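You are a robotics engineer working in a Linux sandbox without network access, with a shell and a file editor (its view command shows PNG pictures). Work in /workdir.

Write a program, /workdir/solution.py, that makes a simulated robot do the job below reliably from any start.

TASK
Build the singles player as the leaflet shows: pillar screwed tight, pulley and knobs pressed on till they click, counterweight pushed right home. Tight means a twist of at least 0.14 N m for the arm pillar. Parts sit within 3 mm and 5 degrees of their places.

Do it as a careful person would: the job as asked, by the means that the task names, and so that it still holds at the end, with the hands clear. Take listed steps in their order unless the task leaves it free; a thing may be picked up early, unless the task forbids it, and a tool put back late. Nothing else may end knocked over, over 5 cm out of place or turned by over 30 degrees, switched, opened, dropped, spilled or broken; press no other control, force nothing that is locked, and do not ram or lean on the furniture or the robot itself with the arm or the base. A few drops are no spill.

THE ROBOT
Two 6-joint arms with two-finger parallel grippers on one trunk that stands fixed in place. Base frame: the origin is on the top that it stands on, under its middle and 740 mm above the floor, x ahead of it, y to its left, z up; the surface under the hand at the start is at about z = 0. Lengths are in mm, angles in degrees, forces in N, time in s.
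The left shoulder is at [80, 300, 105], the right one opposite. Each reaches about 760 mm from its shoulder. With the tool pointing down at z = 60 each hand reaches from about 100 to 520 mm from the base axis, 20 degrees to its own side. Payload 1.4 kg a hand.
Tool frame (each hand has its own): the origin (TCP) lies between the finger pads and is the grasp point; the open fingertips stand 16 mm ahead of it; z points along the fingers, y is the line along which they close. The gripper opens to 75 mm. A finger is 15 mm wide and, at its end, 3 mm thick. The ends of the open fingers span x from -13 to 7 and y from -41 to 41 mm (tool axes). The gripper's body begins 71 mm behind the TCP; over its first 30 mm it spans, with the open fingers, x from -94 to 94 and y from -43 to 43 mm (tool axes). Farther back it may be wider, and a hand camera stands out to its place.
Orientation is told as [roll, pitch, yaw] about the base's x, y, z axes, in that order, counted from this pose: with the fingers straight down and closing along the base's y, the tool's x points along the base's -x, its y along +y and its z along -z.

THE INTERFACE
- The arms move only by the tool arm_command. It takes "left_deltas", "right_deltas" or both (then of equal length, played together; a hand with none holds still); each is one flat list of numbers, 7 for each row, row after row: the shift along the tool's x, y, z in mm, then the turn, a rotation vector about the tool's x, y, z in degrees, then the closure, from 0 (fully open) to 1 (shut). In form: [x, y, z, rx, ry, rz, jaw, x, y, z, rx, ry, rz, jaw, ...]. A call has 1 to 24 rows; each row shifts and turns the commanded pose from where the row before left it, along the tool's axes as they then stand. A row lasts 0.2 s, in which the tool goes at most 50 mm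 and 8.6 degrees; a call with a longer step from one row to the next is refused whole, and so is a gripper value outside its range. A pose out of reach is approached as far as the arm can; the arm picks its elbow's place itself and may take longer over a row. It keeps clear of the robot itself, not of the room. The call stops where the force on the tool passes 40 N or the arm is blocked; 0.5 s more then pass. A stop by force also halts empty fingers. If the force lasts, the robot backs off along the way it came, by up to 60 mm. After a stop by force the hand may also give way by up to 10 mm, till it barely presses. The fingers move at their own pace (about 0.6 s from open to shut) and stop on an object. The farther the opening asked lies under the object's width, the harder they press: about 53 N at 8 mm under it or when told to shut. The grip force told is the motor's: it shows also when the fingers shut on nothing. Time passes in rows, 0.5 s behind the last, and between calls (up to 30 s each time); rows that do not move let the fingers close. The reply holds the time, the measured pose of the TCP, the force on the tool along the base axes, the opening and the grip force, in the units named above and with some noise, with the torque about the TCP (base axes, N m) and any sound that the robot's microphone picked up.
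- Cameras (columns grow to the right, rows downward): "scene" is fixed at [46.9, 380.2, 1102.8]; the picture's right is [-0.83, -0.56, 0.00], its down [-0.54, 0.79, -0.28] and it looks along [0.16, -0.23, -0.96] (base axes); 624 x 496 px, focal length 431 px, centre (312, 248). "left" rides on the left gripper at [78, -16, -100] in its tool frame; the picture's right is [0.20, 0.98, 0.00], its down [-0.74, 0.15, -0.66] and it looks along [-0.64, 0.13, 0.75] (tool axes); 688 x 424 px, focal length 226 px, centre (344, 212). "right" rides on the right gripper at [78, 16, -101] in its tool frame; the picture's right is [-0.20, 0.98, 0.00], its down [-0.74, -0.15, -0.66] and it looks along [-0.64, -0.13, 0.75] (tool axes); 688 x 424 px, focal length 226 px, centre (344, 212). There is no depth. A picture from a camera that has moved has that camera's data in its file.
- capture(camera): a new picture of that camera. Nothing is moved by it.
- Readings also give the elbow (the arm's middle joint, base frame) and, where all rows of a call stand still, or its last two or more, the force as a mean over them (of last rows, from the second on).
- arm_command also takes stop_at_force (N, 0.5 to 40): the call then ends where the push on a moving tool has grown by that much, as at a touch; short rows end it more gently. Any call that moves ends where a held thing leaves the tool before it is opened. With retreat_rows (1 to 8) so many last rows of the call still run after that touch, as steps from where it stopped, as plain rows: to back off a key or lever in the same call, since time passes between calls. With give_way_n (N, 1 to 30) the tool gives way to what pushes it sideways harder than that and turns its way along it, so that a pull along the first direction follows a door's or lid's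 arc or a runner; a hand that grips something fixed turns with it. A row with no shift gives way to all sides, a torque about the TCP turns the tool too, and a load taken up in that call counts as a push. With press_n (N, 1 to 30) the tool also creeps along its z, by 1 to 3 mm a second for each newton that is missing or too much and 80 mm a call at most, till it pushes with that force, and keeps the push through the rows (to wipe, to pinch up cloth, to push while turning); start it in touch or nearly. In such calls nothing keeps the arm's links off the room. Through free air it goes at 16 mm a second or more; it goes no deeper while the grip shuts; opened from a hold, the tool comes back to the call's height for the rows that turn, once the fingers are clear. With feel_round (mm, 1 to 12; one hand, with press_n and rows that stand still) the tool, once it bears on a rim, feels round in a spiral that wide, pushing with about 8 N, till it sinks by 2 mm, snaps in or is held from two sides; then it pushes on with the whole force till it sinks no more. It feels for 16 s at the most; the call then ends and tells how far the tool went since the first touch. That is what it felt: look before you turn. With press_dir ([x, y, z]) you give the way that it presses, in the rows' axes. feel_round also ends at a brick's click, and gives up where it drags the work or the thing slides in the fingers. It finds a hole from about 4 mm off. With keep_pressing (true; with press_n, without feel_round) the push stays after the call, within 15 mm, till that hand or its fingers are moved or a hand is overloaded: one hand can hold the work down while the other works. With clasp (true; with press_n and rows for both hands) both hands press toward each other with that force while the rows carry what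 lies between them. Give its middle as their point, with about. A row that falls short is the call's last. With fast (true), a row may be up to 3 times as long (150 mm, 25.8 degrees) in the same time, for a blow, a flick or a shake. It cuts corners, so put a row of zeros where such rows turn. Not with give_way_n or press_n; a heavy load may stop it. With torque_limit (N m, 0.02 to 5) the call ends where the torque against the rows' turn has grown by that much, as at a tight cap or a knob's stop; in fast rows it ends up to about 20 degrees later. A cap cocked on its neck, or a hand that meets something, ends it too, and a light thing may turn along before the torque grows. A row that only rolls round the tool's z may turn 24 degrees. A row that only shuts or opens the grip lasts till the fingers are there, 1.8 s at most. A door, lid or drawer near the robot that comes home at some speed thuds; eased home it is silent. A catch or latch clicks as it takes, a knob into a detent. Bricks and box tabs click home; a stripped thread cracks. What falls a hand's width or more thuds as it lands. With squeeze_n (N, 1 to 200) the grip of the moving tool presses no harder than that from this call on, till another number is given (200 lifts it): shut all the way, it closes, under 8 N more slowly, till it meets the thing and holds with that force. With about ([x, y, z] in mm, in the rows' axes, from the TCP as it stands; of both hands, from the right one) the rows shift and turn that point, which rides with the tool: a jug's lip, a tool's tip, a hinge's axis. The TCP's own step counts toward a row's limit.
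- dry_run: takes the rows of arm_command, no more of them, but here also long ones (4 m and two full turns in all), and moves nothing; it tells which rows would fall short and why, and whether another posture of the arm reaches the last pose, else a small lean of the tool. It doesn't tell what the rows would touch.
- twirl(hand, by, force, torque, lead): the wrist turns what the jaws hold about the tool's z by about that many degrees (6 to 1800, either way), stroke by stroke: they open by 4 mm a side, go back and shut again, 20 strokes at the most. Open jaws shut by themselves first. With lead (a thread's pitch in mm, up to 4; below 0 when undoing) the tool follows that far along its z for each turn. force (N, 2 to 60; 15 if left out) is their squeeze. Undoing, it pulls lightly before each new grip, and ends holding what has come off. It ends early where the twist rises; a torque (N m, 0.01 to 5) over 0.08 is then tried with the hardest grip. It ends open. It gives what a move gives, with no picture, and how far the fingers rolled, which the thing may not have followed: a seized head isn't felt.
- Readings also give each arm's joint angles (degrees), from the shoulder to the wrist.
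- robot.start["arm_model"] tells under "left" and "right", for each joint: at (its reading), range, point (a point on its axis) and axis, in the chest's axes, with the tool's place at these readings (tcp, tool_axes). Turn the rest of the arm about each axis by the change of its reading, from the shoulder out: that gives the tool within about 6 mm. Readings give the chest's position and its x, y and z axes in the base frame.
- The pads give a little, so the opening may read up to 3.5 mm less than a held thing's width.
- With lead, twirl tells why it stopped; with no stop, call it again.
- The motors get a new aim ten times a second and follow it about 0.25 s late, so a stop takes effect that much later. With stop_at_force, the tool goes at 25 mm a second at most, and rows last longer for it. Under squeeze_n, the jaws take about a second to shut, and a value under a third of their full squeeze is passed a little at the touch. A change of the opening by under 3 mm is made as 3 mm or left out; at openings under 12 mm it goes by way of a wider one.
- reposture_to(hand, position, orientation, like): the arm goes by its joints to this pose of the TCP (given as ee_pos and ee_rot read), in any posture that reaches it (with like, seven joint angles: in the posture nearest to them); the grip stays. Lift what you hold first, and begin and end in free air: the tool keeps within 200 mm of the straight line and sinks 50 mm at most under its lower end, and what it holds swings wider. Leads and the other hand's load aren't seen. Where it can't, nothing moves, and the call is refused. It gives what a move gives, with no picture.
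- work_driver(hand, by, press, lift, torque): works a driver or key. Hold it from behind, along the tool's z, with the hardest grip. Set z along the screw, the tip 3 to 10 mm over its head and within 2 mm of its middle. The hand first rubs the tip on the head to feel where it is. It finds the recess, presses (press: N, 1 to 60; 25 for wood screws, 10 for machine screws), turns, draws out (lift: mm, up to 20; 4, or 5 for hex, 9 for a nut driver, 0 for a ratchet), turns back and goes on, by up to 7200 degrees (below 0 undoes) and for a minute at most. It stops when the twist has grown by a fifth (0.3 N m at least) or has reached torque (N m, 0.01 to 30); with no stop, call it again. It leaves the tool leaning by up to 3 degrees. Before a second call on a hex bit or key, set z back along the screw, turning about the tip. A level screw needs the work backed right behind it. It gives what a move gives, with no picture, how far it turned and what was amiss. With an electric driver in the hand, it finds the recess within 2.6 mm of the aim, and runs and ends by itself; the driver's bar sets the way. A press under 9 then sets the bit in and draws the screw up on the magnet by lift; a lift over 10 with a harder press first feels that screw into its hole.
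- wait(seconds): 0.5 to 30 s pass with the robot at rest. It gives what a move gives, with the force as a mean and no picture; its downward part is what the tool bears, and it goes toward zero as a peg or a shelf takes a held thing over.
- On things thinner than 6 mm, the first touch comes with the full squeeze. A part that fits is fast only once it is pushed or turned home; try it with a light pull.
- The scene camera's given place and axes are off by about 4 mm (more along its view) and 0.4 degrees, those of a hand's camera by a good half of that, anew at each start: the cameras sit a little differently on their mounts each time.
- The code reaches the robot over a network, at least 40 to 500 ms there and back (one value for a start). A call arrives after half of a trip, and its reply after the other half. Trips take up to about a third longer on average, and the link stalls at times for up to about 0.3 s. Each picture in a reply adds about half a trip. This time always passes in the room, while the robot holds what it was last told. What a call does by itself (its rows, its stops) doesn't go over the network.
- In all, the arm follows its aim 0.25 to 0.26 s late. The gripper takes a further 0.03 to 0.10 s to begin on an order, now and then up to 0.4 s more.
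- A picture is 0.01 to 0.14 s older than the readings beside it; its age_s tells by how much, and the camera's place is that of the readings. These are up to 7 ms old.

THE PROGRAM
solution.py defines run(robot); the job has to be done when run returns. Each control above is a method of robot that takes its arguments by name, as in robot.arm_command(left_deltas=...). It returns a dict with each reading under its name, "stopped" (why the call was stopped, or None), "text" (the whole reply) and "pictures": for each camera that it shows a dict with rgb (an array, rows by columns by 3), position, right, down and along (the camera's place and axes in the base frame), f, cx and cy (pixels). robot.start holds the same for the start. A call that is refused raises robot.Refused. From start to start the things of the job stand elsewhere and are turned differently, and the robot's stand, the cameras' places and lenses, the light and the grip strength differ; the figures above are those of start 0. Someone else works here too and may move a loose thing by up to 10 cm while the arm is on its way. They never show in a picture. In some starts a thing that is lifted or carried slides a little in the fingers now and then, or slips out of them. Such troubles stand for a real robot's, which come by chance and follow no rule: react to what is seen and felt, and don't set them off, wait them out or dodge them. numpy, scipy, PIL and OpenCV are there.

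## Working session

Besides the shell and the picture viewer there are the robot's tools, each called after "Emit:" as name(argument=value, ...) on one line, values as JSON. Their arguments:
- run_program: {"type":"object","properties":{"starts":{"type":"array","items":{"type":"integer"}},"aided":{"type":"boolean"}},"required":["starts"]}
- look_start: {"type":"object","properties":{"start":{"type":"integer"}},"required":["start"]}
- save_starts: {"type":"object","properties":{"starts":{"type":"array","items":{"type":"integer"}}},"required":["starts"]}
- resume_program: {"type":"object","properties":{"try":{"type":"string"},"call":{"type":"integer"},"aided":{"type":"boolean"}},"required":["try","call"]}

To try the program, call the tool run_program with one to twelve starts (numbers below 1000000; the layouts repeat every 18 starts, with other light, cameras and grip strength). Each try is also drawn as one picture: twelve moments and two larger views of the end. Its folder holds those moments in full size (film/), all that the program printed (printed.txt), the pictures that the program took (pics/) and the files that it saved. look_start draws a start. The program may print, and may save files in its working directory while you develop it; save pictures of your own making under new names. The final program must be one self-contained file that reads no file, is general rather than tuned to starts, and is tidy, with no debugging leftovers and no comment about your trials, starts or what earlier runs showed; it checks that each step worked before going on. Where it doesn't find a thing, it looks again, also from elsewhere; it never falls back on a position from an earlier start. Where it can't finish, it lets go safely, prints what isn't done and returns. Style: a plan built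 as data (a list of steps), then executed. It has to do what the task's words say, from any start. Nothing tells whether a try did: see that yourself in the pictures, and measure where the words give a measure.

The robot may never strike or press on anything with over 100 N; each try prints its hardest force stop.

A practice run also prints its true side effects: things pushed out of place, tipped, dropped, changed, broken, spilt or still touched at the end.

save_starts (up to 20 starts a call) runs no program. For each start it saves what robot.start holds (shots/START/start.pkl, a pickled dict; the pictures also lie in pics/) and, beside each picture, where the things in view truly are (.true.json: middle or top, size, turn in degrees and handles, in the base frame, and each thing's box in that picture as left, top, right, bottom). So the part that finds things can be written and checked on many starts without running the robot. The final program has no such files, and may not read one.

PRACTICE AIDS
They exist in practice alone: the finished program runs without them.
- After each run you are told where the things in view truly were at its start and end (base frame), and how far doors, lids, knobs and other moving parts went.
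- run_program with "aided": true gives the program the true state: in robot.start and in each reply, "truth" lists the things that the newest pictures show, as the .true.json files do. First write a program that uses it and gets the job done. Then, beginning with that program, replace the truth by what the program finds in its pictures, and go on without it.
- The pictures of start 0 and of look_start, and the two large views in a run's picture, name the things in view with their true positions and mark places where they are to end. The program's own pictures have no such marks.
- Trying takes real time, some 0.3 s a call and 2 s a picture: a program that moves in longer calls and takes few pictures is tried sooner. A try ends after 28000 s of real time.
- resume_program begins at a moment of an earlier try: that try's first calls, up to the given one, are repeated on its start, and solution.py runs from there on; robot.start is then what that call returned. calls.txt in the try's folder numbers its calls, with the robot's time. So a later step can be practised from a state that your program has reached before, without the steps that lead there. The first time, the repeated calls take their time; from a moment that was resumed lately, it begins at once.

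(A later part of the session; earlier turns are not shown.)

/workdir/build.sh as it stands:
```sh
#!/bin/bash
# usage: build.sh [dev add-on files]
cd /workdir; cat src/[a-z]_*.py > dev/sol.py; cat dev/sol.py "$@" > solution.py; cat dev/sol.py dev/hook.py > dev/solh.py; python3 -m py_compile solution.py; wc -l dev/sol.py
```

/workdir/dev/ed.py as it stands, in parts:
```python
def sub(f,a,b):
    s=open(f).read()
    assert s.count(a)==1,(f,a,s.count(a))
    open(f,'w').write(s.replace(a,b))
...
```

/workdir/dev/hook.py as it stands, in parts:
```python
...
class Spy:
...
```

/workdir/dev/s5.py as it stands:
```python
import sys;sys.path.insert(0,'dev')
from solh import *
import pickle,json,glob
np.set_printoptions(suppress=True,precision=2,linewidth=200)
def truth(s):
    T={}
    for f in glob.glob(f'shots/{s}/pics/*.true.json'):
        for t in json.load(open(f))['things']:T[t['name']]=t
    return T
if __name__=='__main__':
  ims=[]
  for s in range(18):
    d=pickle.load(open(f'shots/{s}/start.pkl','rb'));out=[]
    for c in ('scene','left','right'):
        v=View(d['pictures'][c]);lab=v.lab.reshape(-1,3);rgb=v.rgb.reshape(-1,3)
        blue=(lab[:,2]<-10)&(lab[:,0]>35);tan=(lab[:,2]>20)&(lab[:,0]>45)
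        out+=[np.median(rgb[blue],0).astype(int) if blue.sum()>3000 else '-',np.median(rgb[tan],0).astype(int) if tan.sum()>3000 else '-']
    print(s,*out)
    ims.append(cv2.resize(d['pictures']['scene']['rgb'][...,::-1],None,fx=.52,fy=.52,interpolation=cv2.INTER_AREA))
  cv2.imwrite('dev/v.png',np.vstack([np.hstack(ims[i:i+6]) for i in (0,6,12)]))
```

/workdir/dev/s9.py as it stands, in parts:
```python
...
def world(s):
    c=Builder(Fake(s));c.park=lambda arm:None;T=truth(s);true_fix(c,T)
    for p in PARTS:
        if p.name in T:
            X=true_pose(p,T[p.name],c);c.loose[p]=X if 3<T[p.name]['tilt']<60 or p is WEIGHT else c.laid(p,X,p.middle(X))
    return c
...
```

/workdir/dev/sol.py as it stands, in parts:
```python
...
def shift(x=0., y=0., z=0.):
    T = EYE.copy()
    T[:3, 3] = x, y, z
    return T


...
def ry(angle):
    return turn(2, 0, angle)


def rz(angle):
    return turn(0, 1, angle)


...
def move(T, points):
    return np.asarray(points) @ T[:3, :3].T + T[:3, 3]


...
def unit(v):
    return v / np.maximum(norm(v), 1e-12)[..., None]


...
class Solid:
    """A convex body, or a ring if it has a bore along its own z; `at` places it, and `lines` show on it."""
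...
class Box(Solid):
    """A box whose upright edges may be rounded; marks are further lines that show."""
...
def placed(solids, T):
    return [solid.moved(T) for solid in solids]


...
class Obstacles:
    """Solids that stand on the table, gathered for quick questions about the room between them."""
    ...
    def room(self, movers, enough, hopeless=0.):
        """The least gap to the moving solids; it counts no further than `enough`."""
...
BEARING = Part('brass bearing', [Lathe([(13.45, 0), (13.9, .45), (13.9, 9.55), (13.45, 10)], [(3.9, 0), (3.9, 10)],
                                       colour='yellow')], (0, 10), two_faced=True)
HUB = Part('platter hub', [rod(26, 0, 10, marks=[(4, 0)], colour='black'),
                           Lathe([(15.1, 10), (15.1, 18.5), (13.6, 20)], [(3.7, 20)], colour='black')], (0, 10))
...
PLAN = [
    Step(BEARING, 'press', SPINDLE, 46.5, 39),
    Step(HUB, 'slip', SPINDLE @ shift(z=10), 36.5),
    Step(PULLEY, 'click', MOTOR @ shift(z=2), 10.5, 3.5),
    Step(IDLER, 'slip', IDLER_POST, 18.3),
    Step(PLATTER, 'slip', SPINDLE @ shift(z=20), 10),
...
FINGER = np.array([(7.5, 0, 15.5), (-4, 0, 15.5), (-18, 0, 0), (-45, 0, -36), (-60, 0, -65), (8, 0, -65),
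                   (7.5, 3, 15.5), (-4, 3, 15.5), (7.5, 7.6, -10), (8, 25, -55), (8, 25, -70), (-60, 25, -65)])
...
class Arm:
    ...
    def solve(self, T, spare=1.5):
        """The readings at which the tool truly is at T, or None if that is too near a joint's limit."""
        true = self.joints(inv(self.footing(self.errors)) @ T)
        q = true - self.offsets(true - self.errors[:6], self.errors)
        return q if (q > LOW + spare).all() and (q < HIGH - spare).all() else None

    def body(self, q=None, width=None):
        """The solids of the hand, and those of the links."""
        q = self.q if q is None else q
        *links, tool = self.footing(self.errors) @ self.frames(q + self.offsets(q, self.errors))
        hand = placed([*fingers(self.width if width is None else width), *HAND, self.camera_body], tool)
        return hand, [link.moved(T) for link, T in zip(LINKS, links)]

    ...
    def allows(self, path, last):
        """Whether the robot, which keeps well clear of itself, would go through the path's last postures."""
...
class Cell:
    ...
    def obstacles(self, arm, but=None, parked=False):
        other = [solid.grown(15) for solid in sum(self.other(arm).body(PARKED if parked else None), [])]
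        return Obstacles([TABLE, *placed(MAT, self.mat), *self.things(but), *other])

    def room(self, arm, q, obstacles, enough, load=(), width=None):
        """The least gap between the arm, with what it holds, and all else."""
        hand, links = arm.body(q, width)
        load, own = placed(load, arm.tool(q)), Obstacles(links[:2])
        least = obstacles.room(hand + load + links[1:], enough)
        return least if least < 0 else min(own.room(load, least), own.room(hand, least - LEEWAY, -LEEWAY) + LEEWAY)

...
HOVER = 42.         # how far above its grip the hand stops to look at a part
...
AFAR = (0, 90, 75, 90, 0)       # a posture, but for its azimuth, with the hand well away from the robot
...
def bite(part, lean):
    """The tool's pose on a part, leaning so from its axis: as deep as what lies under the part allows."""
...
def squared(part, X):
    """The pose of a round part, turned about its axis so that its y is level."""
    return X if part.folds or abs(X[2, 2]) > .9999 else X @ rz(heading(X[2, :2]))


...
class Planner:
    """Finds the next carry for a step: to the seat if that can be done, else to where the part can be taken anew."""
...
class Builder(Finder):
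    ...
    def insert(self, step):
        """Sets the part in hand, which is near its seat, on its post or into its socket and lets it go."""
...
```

View /workdir/dev/v.png

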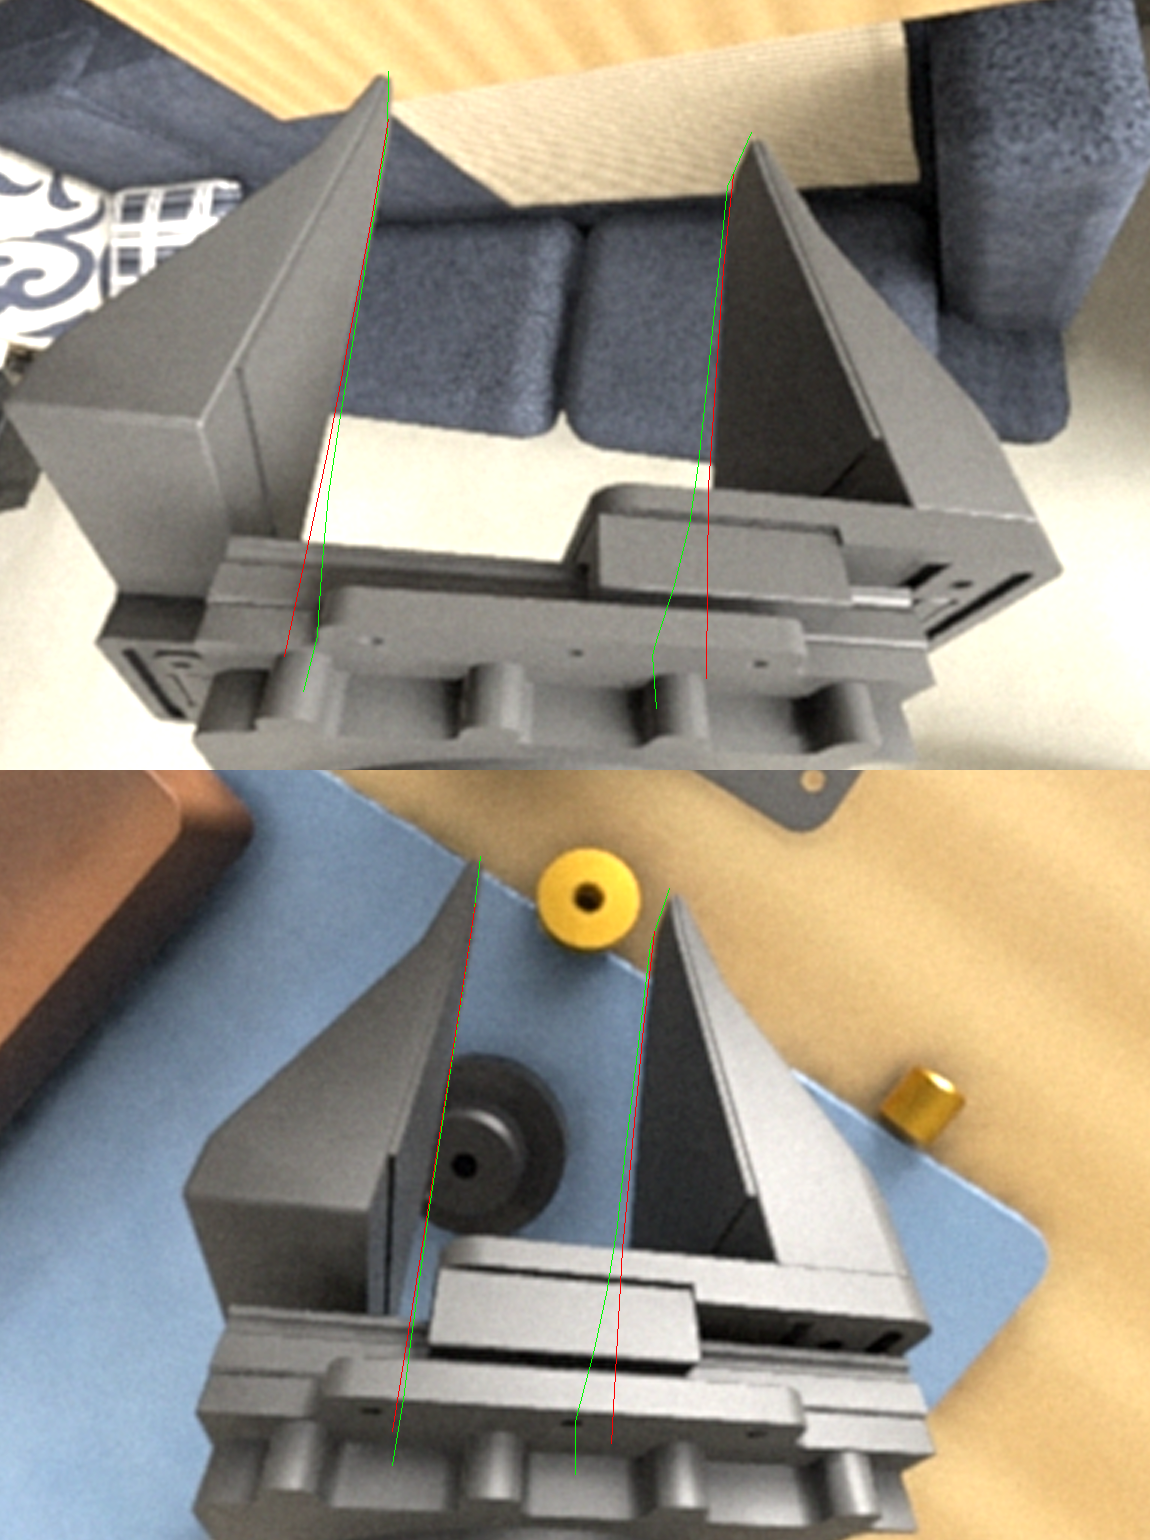

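```bash
cd /workdir; export OMP_NUM_THREADS=1 OPENBLAS_NUM_THREADS=1; (python3 dev/s9.py 0 1 2 3 4 5 6 7 8 > dev/s9_a.out & python3 dev/s9.py 9 10 11 12 13 14 15 16 17 > dev/s9_b.out; wait); cat dev/s9_a.out dev/s9_b.out | tee dev/s9_old.out; cat dev/ed.py; cat dev/s6.py | head -20; grep -n "FINGER\b\|FINGERS\|fingers(\|hand\[" src/*.py
```

```text
0 beari:L-23/7 hub:L-7/-7 pulle:L-38/-38 wheel:L-15/-15 platt:L-15/-15 adapt:L-15/-15 pilla:R-45/45+l-7x11 rest:R-15/-15 arm:L-23/-23 count:R-23/-22+l-20 knob:R-15/-15 knob:L-38/-38 4
1 beari:L-7/-7 hub:L-7/-7 pulle:L-7/-7 wheel:L-7/-7 platt:L-15/-15 adapt:L-15/-15 pilla:R-30/-30@157,-15>L-45/45+l0x11 rest:L-45/-45 arm:L-15/-15 count:L-15/-15+l-10 knob:L-23/-23 knob:R-23/-23 9
2 beari:R-15/-15 hub:R-7/-7 pulle:R-15/-15 wheel:R-7/-7 platt:R-23/-23 adapt:R0/0 pilla:R0/0@219,-585>R-45/45+r0x11 rest:R-15/-15 arm:R-15/-15 count:R-15/-15+r0 knob:R-7/-7 knob:R-7/-7 9
3 beari:L25/37@220,570>L-15/-15 hub:L-7/-7 pulle:L0/-15@160,608>L-38/52 wheel:R-23/-23 platt:L-15/-15 adapt:L-15/-15 pilla:R-30/44@100,0>L-7/-7+l0x11 rest:R-23/-23 arm:L-23/-23 count:R0/0@199,0>R-15/-15+l-10 knob:R-30/-30 knob:R-7/-7@190,0>L-7/-7 12
4 beari:L-7/-7 hub:L-7/-7 pulle:L-7/-7 wheel:L-25/-7 platt:L-15/-15 adapt:L-15/-15 pilla:R-45/45+l-15x11 rest:R-15/-15 arm:L-23/-23 count:R-23/-19+l-30 knob:R-15/-15 knob:R-38/-38 4
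5 beari:L-15/-15 hub:R-15/-15 pulle:L-7/-7 wheel:R-15/-15 platt:L-15/-15 adapt:R-15/-15 pilla:R-30/-30@344,-466>R38/-53+r0x11 rest:R-15/-15 arm:R-15/-15 count:R-15/-15+r10 knob:R-7/-7 knob:R-15/-15 8
6 beari:L-15/-15 hub:L-15/-15 pulle:L-7/-7 wheel:L-7/-7 platt:L-15/-15 adapt:R-4/22 pilla:R-30/44@160,-60>L-15/-15+l-7x11 rest:R-30/-30 arm:R-38/-38 count:R-23/-19+l-20 knob:R-15/-15 knob:R-7/-7 6
7 beari:R-15/-15 hub:L-15/-15 pulle:L-15/-15 wheel:L-16/7 platt:L-15/-15 adapt:R-30/-15 pilla:R-15/-15@347,-467>R38/-53+r0x11 rest:R-15/-15 arm:R-15/-15 count:R-15/-15+r-10 knob:R-7/-7 knob:R-15/-15 8
8 beari:R-15/-15 hub:R-7/-7 pulle:R-15/-15 wheel:R-7/-7 platt:R-38/-38 adapt:R-7/-7 pilla:R-29/44@340,-450>R-7/-7+r0x11 rest:R-23/-23 arm:R-15/-15 count:R7/7+r-10 knob:R-15/-15 knob:R-7/-7 6
9 beari:L-15/-15 hub:L-15/-15 pulle:L-23/-23 wheel:L-7/-7 platt:L-15/-15 adapt:L-22/-7 pilla:R-38/52+r-7x11 rest:R-15/-15 arm:R7/7 count:R-23/-23+r-20 knob:R-7/-7 knob:R-23/-23 4
10 beari:L-7/-7 hub:L-7/-7 pulle: wheel:L-23/-7 platt:L-15/-15 adapt:L-15/-15 pilla:R-38/52+l0x11 rest:R-30/-30 arm:L-30/-30 count:R0/0@229,0>R-15/-15+l-10 knob:L-30/-30 knob:L-38/-38 5
11 beari:R-7/-7 hub:R-15/-15 pulle:R-15/-15 wheel:R-7/-7 platt:R-30/-30 adapt:R-15/-15 pilla:R-15/-15@284,-524>R-38/52+r0x11 rest:R-23/-23 arm:R-23/-23 count:R-8/-8+r-10 knob:R-7/-7 knob:R-15/-15 9
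12 beari:L-7/-7 hub:L-7/-7 pulle:L-7/-7 wheel:L-7/-7 platt:L-15/-15 adapt:L-7/-7 pilla:L-29/52@250,-30>L-15/-15+l-7x11 rest:R-15/-15 arm:L-30/-30 count:R-23/-22+l-20 knob:R-15/-15 knob:R-45/-45 6
13 beari:L-7/-7 hub:L-7/-7 pulle:L-7/-7 wheel:L-7/-7 platt:L-15/-15 adapt:L-7/-7 pilla:R-38/36@160,0>L-15/-15+l0x11 rest:R-15/-15@220,0>L-15/-15 arm:L-15/-15 count:L-15/-15+l-10 knob:L-15/-15 knob:R-23/-23 5
14 beari:L-17/7 hub: pulle:L-15/-15 wheel:L-15/-15 platt:L-15/-15 adapt:L-15/-15 pilla:L-38/52+l0x11 rest:L-45/-45 arm:L-15/-15 count:L-15/-15+l-10 knob:L-15/-15 knob:L-23/-23 4
15 beari:L-7/-7 hub:L-7/-7 pulle:L-7/-7 wheel:L-15/-15 platt:L-15/-15 adapt:L-7/-7 pilla:R-8/-8@156,-14>L-45/45+l-7x11 rest:R-53/-53 arm:L-23/-23 count:L-23/-22+l-20 knob:R-23/-23 knob:R-15/-15 10
16 beari:L-7/-7 hub:L-15/-7 pulle:L-7/-7 wheel:L-7/-7 platt:L-15/-15 adapt:L-15/-15 pilla:L-38/52+l0x11 rest:R-30/-30 arm:L-15/-15 count:L-15/-15+l-10 knob:L-23/-23 knob:L-30/-30 4
17 beari:L-7/-7 hub:L-7/-7 pulle:L-7/-7 wheel:L0/0 platt:L-7/-7 adapt:L-15/-15 pilla:R-45/45+l0x11 rest:R-15/-15 arm:R-15/-15 count:R-23/-23+l-20 knob:R-15/-15 knob:R-30/-30 5
def sub(f,a,b):
    s=open(f).read()
    assert s.count(a)==1,(f,a,s.count(a))
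    open(f,'w').write(s.replace(a,b))
A,B,C,D,E,F,G,H=['/workdir/src/'+n+'.py' for n in 'a_geom b_kit c_sight d_arm e_cell f_find g_plan h_job'.split()]
L='/workdir/dev/log.py'
from s5 import *
import time
class Fake:
    def __init__(s,n): s.start=pickle.load(open(f'shots/{n}/start.pkl','rb'))
    class Refused(Exception): pass
    def capture(s,camera): return s.start
    def dry_run(s,**k): raise s.Refused
if __name__=='__main__':
  for s in range(18):
    t=time.time();c=Cell(Fake(s));v=c.overview();T=truth(s)
    c.mat = c.find_flat([v], MAT, ['table'], MAT_TOP, (25, 70, 4), (0,));c.mat = fit([v], MAT, c.mat, FLAT, rounds=FINE).pose;c.find_plinth([v]);c.find_leaflet([v])
    o=[]
    for n,X,a in (('blue work mat', c.mat,90), ('walnut plinth', c.plinth,0), ('singles player leaflet', c.leaflet@shift(96),90)):
        if n in T:o+=[np.r_[X[:2,3]-T[n]['centre'][:2],(heading(X[:,0])-a-T[n]['yaw']+180)%360-180].round(0)]
    print(s,*o,round(time.time()-t,1))
  t=time.time();print(np.array(c.calibration_postures(c.arms[0],7)),time.time()-t);print(np.array(c.calibration_postures(c.arms[1],7)))
src/d_arm.py:19:FINGER = np.array([(7.5, 0, 15.5), (-4, 0, 15.5), (-18, 0, 0), (-45, 0, -36), (-60, 0, -65), (8, 0, -65),
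src/d_arm.py:21:FINGERS = [Solid(FINGER * (1, side, 1)) for side in (1, -1)]
src/d_arm.py:46:def fingers(width):
src/d_arm.py:47:    return [finger.moved(shift(y=side * width / 2)) for finger, side in zip(FINGERS, (1, -1))]
src/d_arm.py:124:        hand = placed([*fingers(self.width if width is None else width), *HAND, self.camera_body], tool)
src/d_arm.py:303:        view.T, view.screens = self.tool(view.q) @ self.mount, hand[:-1] + links[:2] + view.beside
src/g_plan.py:22:        tips = move(G, FINGER)
src/g_plan.py:79:            for obstacles, movers, gap in ((others, hand[:2], 1), (own, hand, 2), (others, hand[2:], 5),
src/g_plan.py:112:        dots = dots_of(placed(fingers(hold.opening), T))
src/h_job.py:126:        return np.clip(part.lowest(T @ inv(self.held.grip)) - move(T, FINGER)[:, 2].min() + 1, 0, 4)
```

```bash
cd /workdir; export OMP_NUM_THREADS=1 OPENBLAS_NUM_THREADS=1; python3 - <<'E'
import sys;sys.path.insert(0,'dev')
from ed import *
sub(D,'''FINGER = np.array([(7.5, 0, 15.5), (-4, 0, 15.5), (-18, 0, 0), (-45, 0, -36), (-60, 0, -65), (8, 0, -65),
                   (7.5, 3, 15.5), (-4, 3, 15.5), (7.5, 7.6, -10), (8, 25, -55), (8, 25, -70), (-60, 25, -65)])
FINGERS = [Solid(FINGER * (1, side, 1)) for side in (1, -1)]
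HAND = [Box((-94, -50, -105), (10, 50, -68), step=50), Box((-82, -38, -205), (-6, 38, -105), step=50)]
''','''# A finger, as from its inner face: a tapering blade, and a heel that flares out behind it.
BLADE = np.array([(x, y, z) for x, thickness, z in ((7.5, 3, 15.5), (-5, 3, 15.5), (-26, 6, -3), (-53, 16, -33),
                                                    (-53, 25, -65), (8, 25, -65), (8, 25, -55)) for y in (0, thickness)])
HEEL = np.array([(x, y, z) for x, thickness, z in ((-53, 16, -33), (-94, 23, -51), (-94, 23, -65), (-53, 25, -65))
                 for y in (0, thickness)])
FINGERS = [(Solid(shape * (1, side, 1)), side) for shape in (BLADE, HEEL) for side in (1, -1)]
HAND = [Box((-94, -50, -105), (10, 50, -64), step=50), Box((-82, -38, -205), (-6, 38, -105), step=50)]
''')
sub(D,"for finger, side in zip(FINGERS, (1, -1))]","for finger, side in FINGERS]")
sub(G,"tips = move(G, FINGER)","tips = move(G, BLADE)")
sub(G,"((others, hand[:2], 1), (own, hand, 2), (others, hand[2:], 5),","((others, hand[:4], 1), (own, hand, 2), (others, hand[4:], 4),")
sub(H,"move(T, FINGER)","move(T, BLADE)")
E
./build.sh dev/hook.py dev/log.py; (python3 dev/s9.py 0 1 2 3 4 5 6 7 8 > dev/s9_a.out & python3 dev/s9.py 9 10 11 12 13 14 15 16 17 > dev/s9_b.out; wait); cat dev/s9_a.out dev/s9_b.out > dev/s9_new.out; cat > dev/cmp9.py <<'E'
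import sys
for a,b in zip(open(sys.argv[1]),open(sys.argv[2])):
    A,B=a.split(),b.split()
    if len(A)!=len(B): print('OLD',a.strip());print('NEW',b.strip());continue
    print(A[0],*[f'{x} => {y.split(":")[1]} |' for x,y in zip(A[1:-1],B[1:-1]) if x!=y],A[-1],B[-1])
E
python3 dev/cmp9.py dev/s9_old.out dev/s9_new.out
```

```text
2261 dev/sol.pyTraceback (most recent call last):
  File "/workdir/dev/s9.py", line 23, in <module>
    if st.how=='screw': h=Planner(c,st).strokes();o+=f'+{h[0].arm.name[0]}{lean(h[0])}x{len(h)}'
                          ~~~~~~~~~~~~~~~~~~~~~^^
  File "/workdir/dev/solh.py", line 1683, in strokes
    holds = [Hold(arm, seat, rz(-side) @ self.bites[lean], width, Approach(UP, 24, 3)) for side in range(0, 360, 10)]
                                         ~~~~~~~~~~^^^^^^
KeyError: np.float64(-37.5)
Traceback (most recent call last):
  File "/workdir/dev/s9.py", line 23, in <module>
    if st.how=='screw': h=Planner(c,st).strokes();o+=f'+{h[0].arm.name[0]}{lean(h[0])}x{len(h)}'
                          ~~~~~~~~~~~~~~~~~~~~~^^
  File "/workdir/dev/solh.py", line 1683, in strokes
    holds = [Hold(arm, seat, rz(-side) @ self.bites[lean], width, Approach(UP, 24, 3)) for side in range(0, 360, 10)]
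                                         ~~~~~~~~~~^^^^^^
KeyError: np.float64(-37.5)
```

```bash
cd /workdir; export OMP_NUM_THREADS=1 OPENBLAS_NUM_THREADS=1; python3 - <<'E'
import sys;sys.path.insert(0,'dev')
from ed import *
sub(G,"tips = move(G, BLADE)","tips = move(G, BLADE[BLADE[:, 2] > -10])")
E
./build.sh dev/hook.py dev/log.py; cat > dev/s9.sh <<'E'
cd /workdir; export OMP_NUM_THREADS=1 OPENBLAS_NUM_THREADS=1
(python3 dev/s9.py 0 1 2 3 4 5 6 7 8 > dev/s9_a.out & python3 dev/s9.py 9 10 11 12 13 14 15 16 17 > dev/s9_b.out; wait); cat dev/s9_a.out dev/s9_b.out > dev/s9_new.out
python3 dev/cmp9.py dev/s9_old.out dev/s9_new.out
E
bash dev/s9.sh
```

```text
2261 dev/sol.py
0 pulle:L-38/-38 => L-30/-30 | knob:L-38/-38 => R-45/-45 | 4 4
1 rest:L-45/-45 => R-15/-15@220,0>L-15/-15 | 9 9
2 9 9
OLD 3 beari:L25/37@220,570>L-15/-15 hub:L-7/-7 pulle:L0/-15@160,608>L-38/52 wheel:R-23/-23 platt:L-15/-15 adapt:L-15/-15 pilla:R-30/44@100,0>L-7/-7+l0x11 rest:R-23/-23 arm:L-23/-23 count:R0/0@199,0>R-15/-15+l-10 knob:R-30/-30 knob:R-7/-7@190,0>L-7/-7 12
NEW 3 beari:!!no hand can take the brass bearing to its seat hub:L-7/-7 pulle:L0/-15@152,600>L38/-53 wheel:R-23/-23 platt:L-15/-15 adapt:L-15/-15 pilla:R-36/36@190,0>L-7/-7+l0x11 rest:R-23/-23 arm:L-23/-23 count:R0/0@199,0>R-15/-15+l-10 knob:R-30/-30 knob:R-7/-7@190,0>L-7/-7 11
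4 knob:R-38/-38 => R-45/-45 | 4 4
5 8 8
6 pilla:R-30/44@160,-60>L-15/-15+l-7x11 => R-30/44@100,-60>L-15/-15+l-7x11 | arm:R-38/-38 => R-45/-45 | 6 7
7 8 9
8 pilla:R-29/44@340,-450>R-7/-7+r0x11 => R-36/52+r0x11 | 6 5
9 pulle:L-23/-23 => L-30/-30 | 4 4
10 knob:L-38/-38 => L-45/-45 | 5 5
11 arm:R-23/-23 => R-30/-30 | 9 10
12 pilla:L-29/52@250,-30>L-15/-15+l-7x11 => L-29/44@250,-30>L-15/-15+l-7x11 | 6 6
13 5 5
14 rest:L-45/-45 => R-15/-15@220,0>L-7/-7 | 4 4
15 pilla:R-8/-8@156,-14>L-45/45+l-7x11 => R-23/-23@156,-14>L-45/45+l-7x11 | rest:R-53/-53 => R-15/-15@160,0>L-23/-23 | 10 11
16 4 4
17 5 5
```

```bash
cd /workdir; export OMP_NUM_THREADS=1 OPENBLAS_NUM_THREADS=1; python3 - <<'E'
import sys;sys.path.insert(0,'dev')
from ed import *
sub(D,"(-26, 6, -3), (-53, 16, -33),","(-26, 5, -3), (-53, 15, -33),")
sub(D,"((-53, 16, -33), (-94, 23, -51), (-94, 23, -65), (-53, 25, -65))","((-53, 15, -33), (-94, 21, -51), (-94, 21, -65), (-53, 25, -65))")
E
./build.sh dev/hook.py dev/log.py; cat > dev/l3.py <<'E'
from s9 import *
c=world(3);st=PLAN[0];X=c.loose[BEARING];X=squared(BEARING,X);print(X.round(2))
hub=placed(HUB.solids,c.loose.pop(HUB));P=Planner(c,st)
for arm in c.arms:
  for side in range(0,360,10):
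    for L in np.arange(-85,85,3.75):
        G=bite(BEARING,L)
        if G is None: continue
        T=X@rz(side)@G
        if T[2,2]>-.5: continue
        r=[]
        for h in (0,HOVER):
            q=arm.solve(shift(z=h)@T)
            if q is None: break
            hand,links=arm.body(q,27.8+8);O=P.obstacles[arm]
            r.append([O.room(hand[:2],30,-30),O.room(hand[2:4],30,-30),O.room(hand[4:],30,-30),O.room(links[1:],30,-30),Obstacles(links[:2]).room(hand,30,-30),Obstacles(hub).room(hand,30,-30)])
        else:
            m=np.min(r,axis=0)
            if m[:3].min()>-2 and m[4]>-14: print(arm.name[0],side,L,'T2',T[2,:3].round(2),'blade heel body links own hub',m.round(1),'q',arm.solve(T).round(0))
E
python3 dev/l3.py | cut -c1-200
```

```text
2261 dev/sol.py
[[  0.93   0.    -0.37 142.87]
 [  0.     1.     0.   356.  ]
 [  0.37   0.     0.93   5.36]
 [  0.     0.     0.     1.  ]]
l 10 42.5 T2 [ 0.35 -0.07 -0.93] blade heel body links own hub [  2.1  26.8  30.   30.  -11.    8.3] q [-24.  -1. 137.  65.  92. -15.]
l 20 38.75 T2 [ 0.31 -0.13 -0.94] blade heel body links own hub [  2.1  26.8  30.   30.  -12.2   9.5] q [-32.  -2. 138.  64.  88. -15.]
l 20 42.5 T2 [ 0.37 -0.13 -0.92] blade heel body links own hub [ 2.2 23.5 30.  30.  -8.8  6.5] q [-31.   2. 136.  66.  88. -14.]
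l 30 38.75 T2 [ 0.33 -0.19 -0.93] blade heel body links own hub [  2.5  22.9  30.   30.  -10.5   8.8] q [-39.   0. 137.  65.  84. -14.]
l 30 42.5 T2 [ 0.39 -0.19 -0.9 ] blade heel body links own hub [ 2.2 18.9 28.5 30.  -8.5  6.1] q [-38.   4. 135.  67.  85. -14.]
l 40 35.0 T2 [ 0.3  -0.24 -0.92] blade heel body links own hub [  3.   20.3  30.   30.  -12.6  10.1] q [-47.  -2. 138.  64.  80. -13.]
l 40 38.75 T2 [ 0.36 -0.24 -0.9 ] blade heel body links own hub [ 2.4 18.5 27.8 30.  -8.9  7.8] q [-46.   2. 136.  65.  81. -13.]
l 40 42.5 T2 [ 0.41 -0.24 -0.88] blade heel body links own hub [ 1.8 12.5 21.3 30.  -6.3  6. ] q [-45.   6. 134.  67.  81. -13.]
l 50 35.0 T2 [ 0.33 -0.29 -0.9 ] blade heel body links own hub [  1.9  17.9  23.1  30.  -11.6   9.7] q [-54.   1. 138.  65.  77. -11.]
l 50 38.75 T2 [ 0.39 -0.29 -0.87] blade heel body links own hub [ 1.7 11.7 19.8 30.  -9.8  8.9] q [-53.   5. 136.  66.  78. -11.]
l 50 42.5 T2 [ 0.45 -0.29 -0.85] blade heel body links own hub [ 2.2  5.5 13.3 30.  -5.1  7.6] q [-52.   9. 133.  68.  78. -12.]
l 60 35.0 T2 [ 0.38 -0.32 -0.87] blade heel body links own hub [  1.   11.1  15.4  30.  -10.5  11.9] q [-60.   3. 138.  65.  74.  -9.]
l 60 38.75 T2 [ 0.43 -0.32 -0.84] blade heel body links own hub [ 0.7  4.1 10.9 30.  -9.4  9.8] q [-59.   7. 136.  66.  74. -10.]
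l 100 1.25 T2 [ 0.09 -0.37 -0.93] blade heel body links own hub [ -0.9  19.8  30.   30.  -13.5  28.7] q [-85. -37. 157.  60.  68.  15.]
l 100 5.0 T2 [ 0.15 -0.37 -0.92] blade heel body links own hub [ -0.7  17.6  30.   30.  -13.2  28.8] q [-86. -31. 155.  59.  68.  12.]
l 100 8.75 T2 [ 0.21 -0.37 -0.91] blade heel body links own hub [ -1.   16.4  28.1  30.  -12.4  28.8] q [-86. -25. 154.  59.  67.  10.]
l 100 12.5 T2 [ 0.26 -0.37 -0.89] blade heel body links own hub [ -0.8  12.3  28.   30.  -13.3  28.9] q [-87. -20. 152.  59.  66.   8.]
l 110 5.0 T2 [ 0.21 -0.35 -0.91] blade heel body links own hub [ -0.7  17.3  27.1  30.  -12.9  28.1] q [-91. -31. 156.  60.  67.  17.]
l 110 8.75 T2 [ 0.27 -0.35 -0.9 ] blade heel body links own hub [-0.9 13.1 23.6 30.  -8.5 28.2] q [-92. -25. 155.  60.  66.  15.]
l 110 12.5 T2 [ 0.33 -0.35 -0.88] blade heel body links own hub [ -1.9  10.   21.   30.  -10.5  28.5] q [-92. -19. 153.  60.  65.  12.]
```

```bash
cd /workdir; cat > dev/probe2.py <<'E'

def run(robot):
    spy = Spy(robot); c = Builder(spy); arm = c.arms[0]; arm.errors = 0 * arm.errors; arm.jaw = 36.
    X = shift(142.87, 356, 5.36) @ ry(-22)
    for side in (0, 20, 40, 50, 100):
        for L in ((35, 38.75, 42.5, 46, 50, 54) if side < 90 else (1, 5, 9, 13, 17)):
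            G = bite(BEARING, L)
            if G is None: continue
            T = X @ rz(side) @ G; o = []
            for D in (shift(), shift(z=20), shift(z=42), shift(*-T[:3, 2] * 42), shift(*unit(arm.foot - T[:2, 3]) * 5), shift(*unit(arm.foot - T[:2, 3]) * 10)):
                q = arm.solve(D @ T)
                if q is None: o.append('none'); continue
                st = [arm.q, np.r_[arm.q[0], AFAR], np.r_[q[0], AFAR], q + (0, 15, -15, 0, 0, 0), q]
                ok = arm.allows([p for a, b in zip(st, st[1:]) for p in np.linspace(a, b, 6)[1:]], 1)
                hand, links = arm.body(q, 36)
                o.append(f'{"ok" if ok else "NO"} {Obstacles(links[:1]).room(hand, 30, -30):.0f}/{Obstacles(links[1:2]).room(hand, 30, -30):.0f}')
            print(side, L, T[2, :3].round(2), *[f'{x:10s}' for x in o])
E
./build.sh dev/hook.py dev/probe2.py
```

```text
2261 dev/sol.py
```

Emit:
run_program(starts=[3], aided=true)

```text
start 3: the program ran to its end; ended at 29 s after 102 calls; force stops 0; side effects: none; picture: runs/030_start3/film.png
truly, at the start (base frame, mm): walnut plinth middle [277.0, 135.0, 51.0], turned 167.0 degrees; brass bearing middle [141.0, 356.0, 10.0], turned -169.0 degrees; platter hub middle [216.0, 367.0, 18.0], turned -124.0 degrees; idler wheel middle [220.0, -204.0, 17.0], turned 6.0 degrees; spoked platter middle [401.0, 446.0, 13.0], turned -70.0 degrees; singles adapter middle [162.0, -80.0, 15.0], turned 154.0 degrees; arm rest middle [400.0, -235.0, 32.0], turned -90.0 degrees; tone arm middle [308.0, -89.0, 19.0], turned -90.0 degrees; counterweight middle [305.0, -165.0, 23.0], turned -90.0 degrees; motor pulley middle [138.0, 464.0, 8.0], turned 88.0 degrees; arm pillar middle [447.0, -153.0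, 21.0], turned 72.0 degrees; speed knob middle [424.0, -271.0, 17.0], turned -89.0 degrees; volume knob middle [286.0, -288.0, 17.0], turned 103.0 degrees; blue work mat middle [305.0, 110.0, 7.0], turned -90.0 degrees; singles player leaflet middle [582.0, 97.0, 133.0], turned -89.0 degrees
truly, at the end (base frame, mm): walnut plinth middle [277.0, 135.0, 51.0], turned 167.0 degrees; brass bearing middle [141.0, 356.0, 10.0], turned -169.0 degrees; platter hub middle [216.0, 367.0, 18.0], turned -124.0 degrees; idler wheel middle [220.0, -204.0, 17.0], turned 6.0 degrees; spoked platter middle [401.0, 446.0, 13.0], turned -70.0 degrees; singles adapter middle [162.0, -80.0, 15.0], turned 154.0 degrees; arm rest middle [400.0, -235.0, 32.0], turned -90.0 degrees; tone arm middle [308.0, -89.0, 19.0], turned -90.0 degrees; counterweight middle [305.0, -165.0, 23.0], turned -90.0 degrees; motor pulley middle [138.0, 464.0, 8.0], turned 88.0 degrees; arm pillar middle [447.0, -153.0, 21.0], turned 72.0 degrees; speed knob middle [424.0, -271.0, 17.0], turned -89.0 degrees; volume knob middle [286.0, -288.0, 17.0], turned 103.0 degrees; blue work mat middle [305.0, 110.0, 7.0], turned -90.0 degrees; singles player leaflet middle [582.0, 97.0, 133.0], turned -89.0 degrees
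0 35 [ 0.22  0.   -0.97] NO -23/-19 NO -8/-22  NO 12/-20  ok 11/-14  NO -24/-23 NO -25/-26
0 38.75 [ 0.29  0.   -0.96] NO -19/-17 NO -4/-19  ok 14/-17  ok 14/-9   NO -20/-20 NO -21/-23
0 42.5 [ 0.35  0.   -0.94] NO -13/-15 NO 0/-19   ok 17/-13  ok 18/-4   NO -14/-17 NO -16/-21
20 35 [ 0.24 -0.13 -0.96] NO -18/-15 NO -4/-17  ok 15/-14  ok 16/-6   NO -19/-18 NO -20/-21
20 38.75 [ 0.31 -0.13 -0.94] NO -13/-12 NO 1/-15   ok 18/-10  ok 20/-1   NO -15/-15 NO -16/-17
20 42.5 [ 0.37 -0.13 -0.92] NO -6/-10  NO 6/-10   ok 22/-7   ok 25/4    NO -10/-13 NO -10/-16
40 35 [ 0.3  -0.24 -0.92] NO -11/-13 NO -2/-15  ok 16/-11  ok 17/-1   NO -16/-15 NO -17/-18
40 38.75 [ 0.36 -0.24 -0.9 ] NO -3/-10  NO 3/-10   ok 19/-7   ok 21/4    NO -8/-13  NO -13/-16
40 42.5 [ 0.41 -0.24 -0.88] NO 5/-7    ok 9/-6    ok 23/-4   ok 30/9    NO -0/-11  NO -5/-14 
50 35 [ 0.33 -0.29 -0.9 ] NO -8/-12  NO -2/-14  NO 15/-10  ok 17/-0   NO -13/-16 NO -17/-18
50 38.75 [ 0.39 -0.29 -0.87] NO 0/-10   NO 3/-10   ok 18/-7   ok 21/5    NO -5/-12  NO -10/-16
50 42.5 [ 0.45 -0.29 -0.85] NO 6/-6    ok 9/-5    ok 23/-4   ok 30/9    NO 3/-10   NO -2/-14 
100 1 [ 0.08 -0.37 -0.93] NO -15/-9  NO -12/-11 NO -11/-4  NO -10/-19 NO -16/-12 NO -18/-16
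100 5 [ 0.15 -0.37 -0.92] NO -14/-10 NO -12/-11 NO -5/-7   NO -4/-20  NO -17/-14 NO -18/-16
100 9 [ 0.21 -0.37 -0.91] NO -14/-12 NO -11/-12 NO -0/-9   NO -2/-21  NO -18/-15 NO -17/-17
100 13 [ 0.27 -0.37 -0.89] NO -13/-14 NO -10/-14 NO 5/-11   NO 0/-23   NO -17/-16 NO -17/-19
100 17 [ 0.33 -0.37 -0.87] NO -14/-16 NO -9/-14  NO 6/-12   NO 2/-22   NO -17/-18 NO -17/-21
```

```bash
cd /workdir; export OMP_NUM_THREADS=1 OPENBLAS_NUM_THREADS=1; cat > dev/l3.py <<'E'
from s9 import *
c=world(3);st=PLAN[0];X=c.loose[BEARING];X=squared(BEARING,X)
if len(sys.argv)>1: X=shift(126,349,0)
hub=placed(HUB.solids,c.loose.pop(HUB));P=Planner(c,st)
arm=c.arms[0]
for side in range(-30,70,15):
    for L in np.arange(22.5,65,3.75):
      for hh,dd in ((8,13),(7,10)):
        G=shift(z=hh)@ry(L+180)@shift(z=-dd)
        T=X@rz(side)@G
        r=[]
        for h in (0,HOVER):
            q=arm.solve(shift(z=h)@T)
            if q is None: break
            hand,links=arm.body(q,27.8+8);O=P.obstacles[arm]
            r.append([O.room(hand[:2],30,-30),O.room(hand[2:4],30,-30),O.room(hand[4:],30,-30),Obstacles(links[:1]).room(hand,30,-30),Obstacles(links[1:2]).room(hand,30,-30),Obstacles(hub).room(hand,30,-30)])
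        else:
            m=np.min(r,axis=0)
            if m[:3].min()>-2 and m[3]>7: print(side,L,hh,dd,'T2',T[2,:3].round(2),'blade heel body foot upper hub',m.round(1),'q',arm.solve(T).round(0))
E
python3 dev/l3.py | cut -c1-200; echo; python3 dev/l3.py flat | cut -c1-200
```

```text
0 56.25 8 13 T2 [ 0.56  0.   -0.83] blade heel body foot upper hub [ 0.8  4.8 15.5 10.4 -3.6 -6.5] q [-14.  13. 132.  69.  98. -12.]
15 52.5 8 13 T2 [ 0.52 -0.1  -0.85] blade heel body foot upper hub [ 0.4  7.1 17.1 10.4 -1.1 -3.3] q [-26.  11. 131.  69.  92. -13.]
15 56.25 8 13 T2 [ 0.57 -0.1  -0.82] blade heel body foot upper hub [-0.4 -0.3  9.2 15.6  2.  -5.8] q [-25.  15. 130.  71.  92. -12.]
30 48.75 8 13 T2 [ 0.48 -0.19 -0.86] blade heel body foot upper hub [ 0.3  6.8 15.9 11.5 -0.8 -0.1] q [-37.  11. 132.  69.  86. -13.]
30 52.5 8 13 T2 [ 0.54 -0.19 -0.82] blade heel body foot upper hub [-0.6 -0.5  8.1 17.   2.7 -4.2] q [-37.  15. 130.  71.  86. -13.]
45 45.0 8 13 T2 [ 0.47 -0.26 -0.84] blade heel body foot upper hub [ 1.3  4.4 12.4  9.9 -2.9  5.5] q [-48.  10. 132.  68.  80. -12.]
45 45.0 7 10 T2 [ 0.47 -0.26 -0.84] blade heel body foot upper hub [-1.4  0.9  9.   9.  -3.7  2.6] q [-48.  10. 133.  68.  80. -12.]
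```

```bash
cd /workdir; export OMP_NUM_THREADS=1 OPENBLAS_NUM_THREADS=1; python3 - <<'E'
import sys;sys.path.insert(0,'dev')
from ed import *
sub(G,"tips = move(G, BLADE[BLADE[:, 2] > -10])","tips = move(G, BLADE[:4])")
E
./build.sh dev/hook.py dev/log.py; cat > dev/l3.py <<'E'
from s9 import *
c=world(3);st=PLAN[0];X=c.loose[BEARING];X=squared(BEARING,X)
if len(sys.argv)>1: X=shift(126,349,0)
hub=placed(HUB.solids,c.loose.pop(HUB));P=Planner(c,st)
arm=c.arms[0]
for side in range(-75,135,15):
    for L in np.arange(7.5,61,7.5):
      for aside in (18,-18):
        G=bite(BEARING,L)
        if G is None: continue
        T=X@rz(side)@G@shift(y=aside)
        r=[]
        for h,w in ((0,75),(HOVER,75),(0,50),(0,28)):
            q=arm.solve(shift(z=h)@T)
            if q is None: break
            hand,links=arm.body(q,w);O=P.obstacles[arm]
            r.append([O.room(hand[:2],30,-30),O.room(hand[2:4],30,-30),O.room(hand[4:],30,-30),Obstacles(links[:1]).room(hand,30,-30),Obstacles(links[1:2]).room(hand,30,-30),Obstacles(hub).room(hand,30,-30)])
        else:
            m=np.min(r,axis=0)
            if m[:3].min()>-4 and m[3]>4: print(side,L,aside,'T2',T[2,:3].round(2),'blade heel body foot upper hub',m.round(1),'q',arm.solve(T).round(0))
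E
python3 dev/l3.py | cut -c1-200; echo; python3 dev/l3.py flat | cut -c1-200
```

```text
2261 dev/sol.py
-15 52.5 18 T2 [ 0.52  0.1  -0.85] blade heel body foot upper hub [-0.3  6.4 18.3  7.1 -9.9 -3.3] q [ -8.   7. 136.  66. 106. -16.]
-15 60.0 18 T2 [ 0.62  0.1  -0.78] blade heel body foot upper hub [-2.  -4.   2.9 15.  -2.5 -7.4] q [ -7.  15. 132.  69. 107. -13.]
0 52.5 18 T2 [ 0.51  0.   -0.86] blade heel body foot upper hub [ 0.8 11.7 22.9 11.  -1.9 -4.5] q [-19.  10. 133.  67. 100. -17.]
0 60.0 18 T2 [ 0.62  0.   -0.79] blade heel body foot upper hub [ 0.  -2.8  7.4 19.2  3.9 -7.7] q [-18.  18. 129.  70. 101. -14.]
0 60.0 -18 T2 [ 0.62  0.   -0.79] blade heel body foot upper hub [  0.   -2.8   7.4  14.3  -3.1 -10.1] q [ -9.  16. 131.  71.  96.  -7.]
15 45.0 18 T2 [ 0.4  -0.1  -0.91] blade heel body foot upper hub [ 1.  17.7 30.   4.4 -5.4  3.3] q [-32.   5. 134.  66.  93. -18.]
15 52.5 18 T2 [ 0.52 -0.1  -0.85] blade heel body foot upper hub [-1.8  2.9 14.8 15.1  3.5 -6. ] q [-30.  13. 131.  69.  94. -16.]
15 52.5 -18 T2 [ 0.52 -0.1  -0.85] blade heel body foot upper hub [ 0.1  6.4 18.3 10.6 -2.7 -5.9] q [-21.  11. 132.  69.  89.  -9.]
15 60.0 18 T2 [ 0.62 -0.1  -0.78] blade heel body foot upper hub [ -3.9  -4.   -0.6  30.    7.7 -10. ] q [-29.  20. 127.  72.  95. -15.]
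15 60.0 -18 T2 [ 0.62 -0.1  -0.78] blade heel body foot upper hub [ -2.   -4.    2.9  22.6   3.5 -10. ] q [-20.  19. 128.  73.  90.  -8.]
30 45.0 18 T2 [ 0.43 -0.19 -0.89] blade heel body foot upper hub [-3.   6.5 19.6  7.  -2.2  3.2] q [-42.   8. 133.  67.  87. -17.]
30 45.0 -18 T2 [ 0.43 -0.19 -0.89] blade heel body foot upper hub [ 1.  13.3 26.4  6.3 -5.9  3.9] q [-33.   6. 134.  68.  83.  -9.]
30 52.5 18 T2 [ 0.54 -0.19 -0.82] blade heel body foot upper hub [-3.8 -4.   4.2 18.7  4.9 -4.8] q [-41.  16. 129.  70.  88. -16.]
30 52.5 -18 T2 [ 0.54 -0.19 -0.82] blade heel body foot upper hub [-1.5 -1.3 11.  17.9  3.2 -2.6] q [-32.  14. 130.  71.  84.  -9.]
45 45.0 -18 T2 [ 0.47 -0.26 -0.84] blade heel body foot upper hub [ 0.4  3.5 16.7 10.4 -1.3  2.8] q [-44.   9. 132.  69.  78.  -8.]
45 52.5 -18 T2 [ 0.57 -0.26 -0.77] blade heel body foot upper hub [-2.9 -4.   1.4 23.2  5.7 -4.2] q [-43.  17. 128.  72.  78.  -9.]
60 45.0 -18 T2 [ 0.52 -0.32 -0.79] blade heel body foot upper hub [ 0.4 -3.8  5.4 12.6  1.2  2.2] q [-54.  13. 132.  70.  72.  -7.]
105 15.0 -18 T2 [ 0.33 -0.36 -0.87] blade heel body foot upper hub [-1.6  8.3 27.9  5.1  0.   6. ] q [-83. -16. 150.  59.  64.  16.]

-15 37.5 18 T2 [ 0.61  0.   -0.79] blade heel body foot upper hub [ -3.9  -3.7   2.7   7.9  -9.6 -10.2] q [ -8.  14. 136.  66. 104. -18.]
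0 37.5 18 T2 [ 0.61  0.   -0.79] blade heel body foot upper hub [ -3.9  -3.7   2.7   8.3  -7.5 -10.5] q [-17.  15. 134.  68. 101. -14.]
15 37.5 18 T2 [ 0.61  0.   -0.79] blade heel body foot upper hub [-3.9 -3.7  2.7 10.5 -5.  -9.4] q [-27.  16. 132.  69.  98.  -9.]
15 37.5 -18 T2 [ 0.61  0.   -0.79] blade heel body foot upper hub [-3.9 -3.7  2.7  9.8 -6.7 -9.7] q [-18.  16. 133.  69.  92.  -2.]
30 37.5 -18 T2 [ 0.61  0.   -0.79] blade heel body foot upper hub [ -3.9  -3.6   2.7  13.   -1.7 -10.3] q [-28.  17. 132.  69.  89.   2.]
45 30.0 -18 T2 [ 0.5   0.   -0.87] blade heel body foot upper hub [-3.9  6.9 18.1  6.5 -6.4 -9.6] q [-37.   8. 136.  66.  86.   8.]
45 37.5 -18 T2 [ 0.61  0.   -0.79] blade heel body foot upper hub [ -3.9  -3.6   2.7  18.9   0.6 -10. ] q [-37.  17. 132.  69.  86.   7.]
60 22.5 -18 T2 [ 0.38  0.   -0.92] blade heel body foot upper hub [-4.  12.8 24.6  7.3 -3.6 -6.2] q [-44.  -1. 140.  63.  85.  15.]
60 30.0 -18 T2 [ 0.5   0.   -0.87] blade heel body foot upper hub [-3.9  1.8 13.8 13.  -2.1 -7.4] q [-46.   8. 136.  65.  83.  13.]
60 37.5 -18 T2 [ 0.61  0.   -0.79] blade heel body foot upper hub [-3.9 -3.6  2.7 15.1  2.  -8.2] q [-47.  16. 133.  68.  82.  11.]
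75 7.5 -18 T2 [ 0.13  0.   -0.99] blade heel body foot upper hub [-4.  23.  30.  10.5  9.5 -0.8] q [-47. -20. 148.  59.  87.  28.]
75 15.0 -18 T2 [ 0.26  0.   -0.97] blade heel body foot upper hub [-3.9 20.7 30.   9.7 10.4 -3.2] q [-50. -11. 145.  60.  84.  24.]
75 22.5 -18 T2 [ 0.38  0.   -0.92] blade heel body foot upper hub [-4.  12.9 21.2 10.3  8.4 -4.8] q [-53.  -2. 141.  62.  82.  21.]
75 30.0 -18 T2 [ 0.5   0.   -0.87] blade heel body foot upper hub [-3.9 -1.1  7.8  9.5  8.6 -4.8] q [-55.   6. 138.  65.  81.  18.]
90 15.0 -18 T2 [ 0.26  0.   -0.97] blade heel body foot upper hub [-3.9 20.3 30.   7.3 17.3  0.1] q [-58. -13. 146.  60.  83.  31.]
90 22.5 -18 T2 [ 0.38  0.   -0.92] blade heel body foot upper hub [-4.  13.  20.8  7.8 16.6 -0.4] q [-62.  -5. 143.  62.  80.  27.]
90 30.0 -18 T2 [ 0.5   0.   -0.87] blade heel body foot upper hub [-3.9  2.1  7.5  8.  16.6 -0.8] q [-64.   4. 140.  64.  78.  23.]
```

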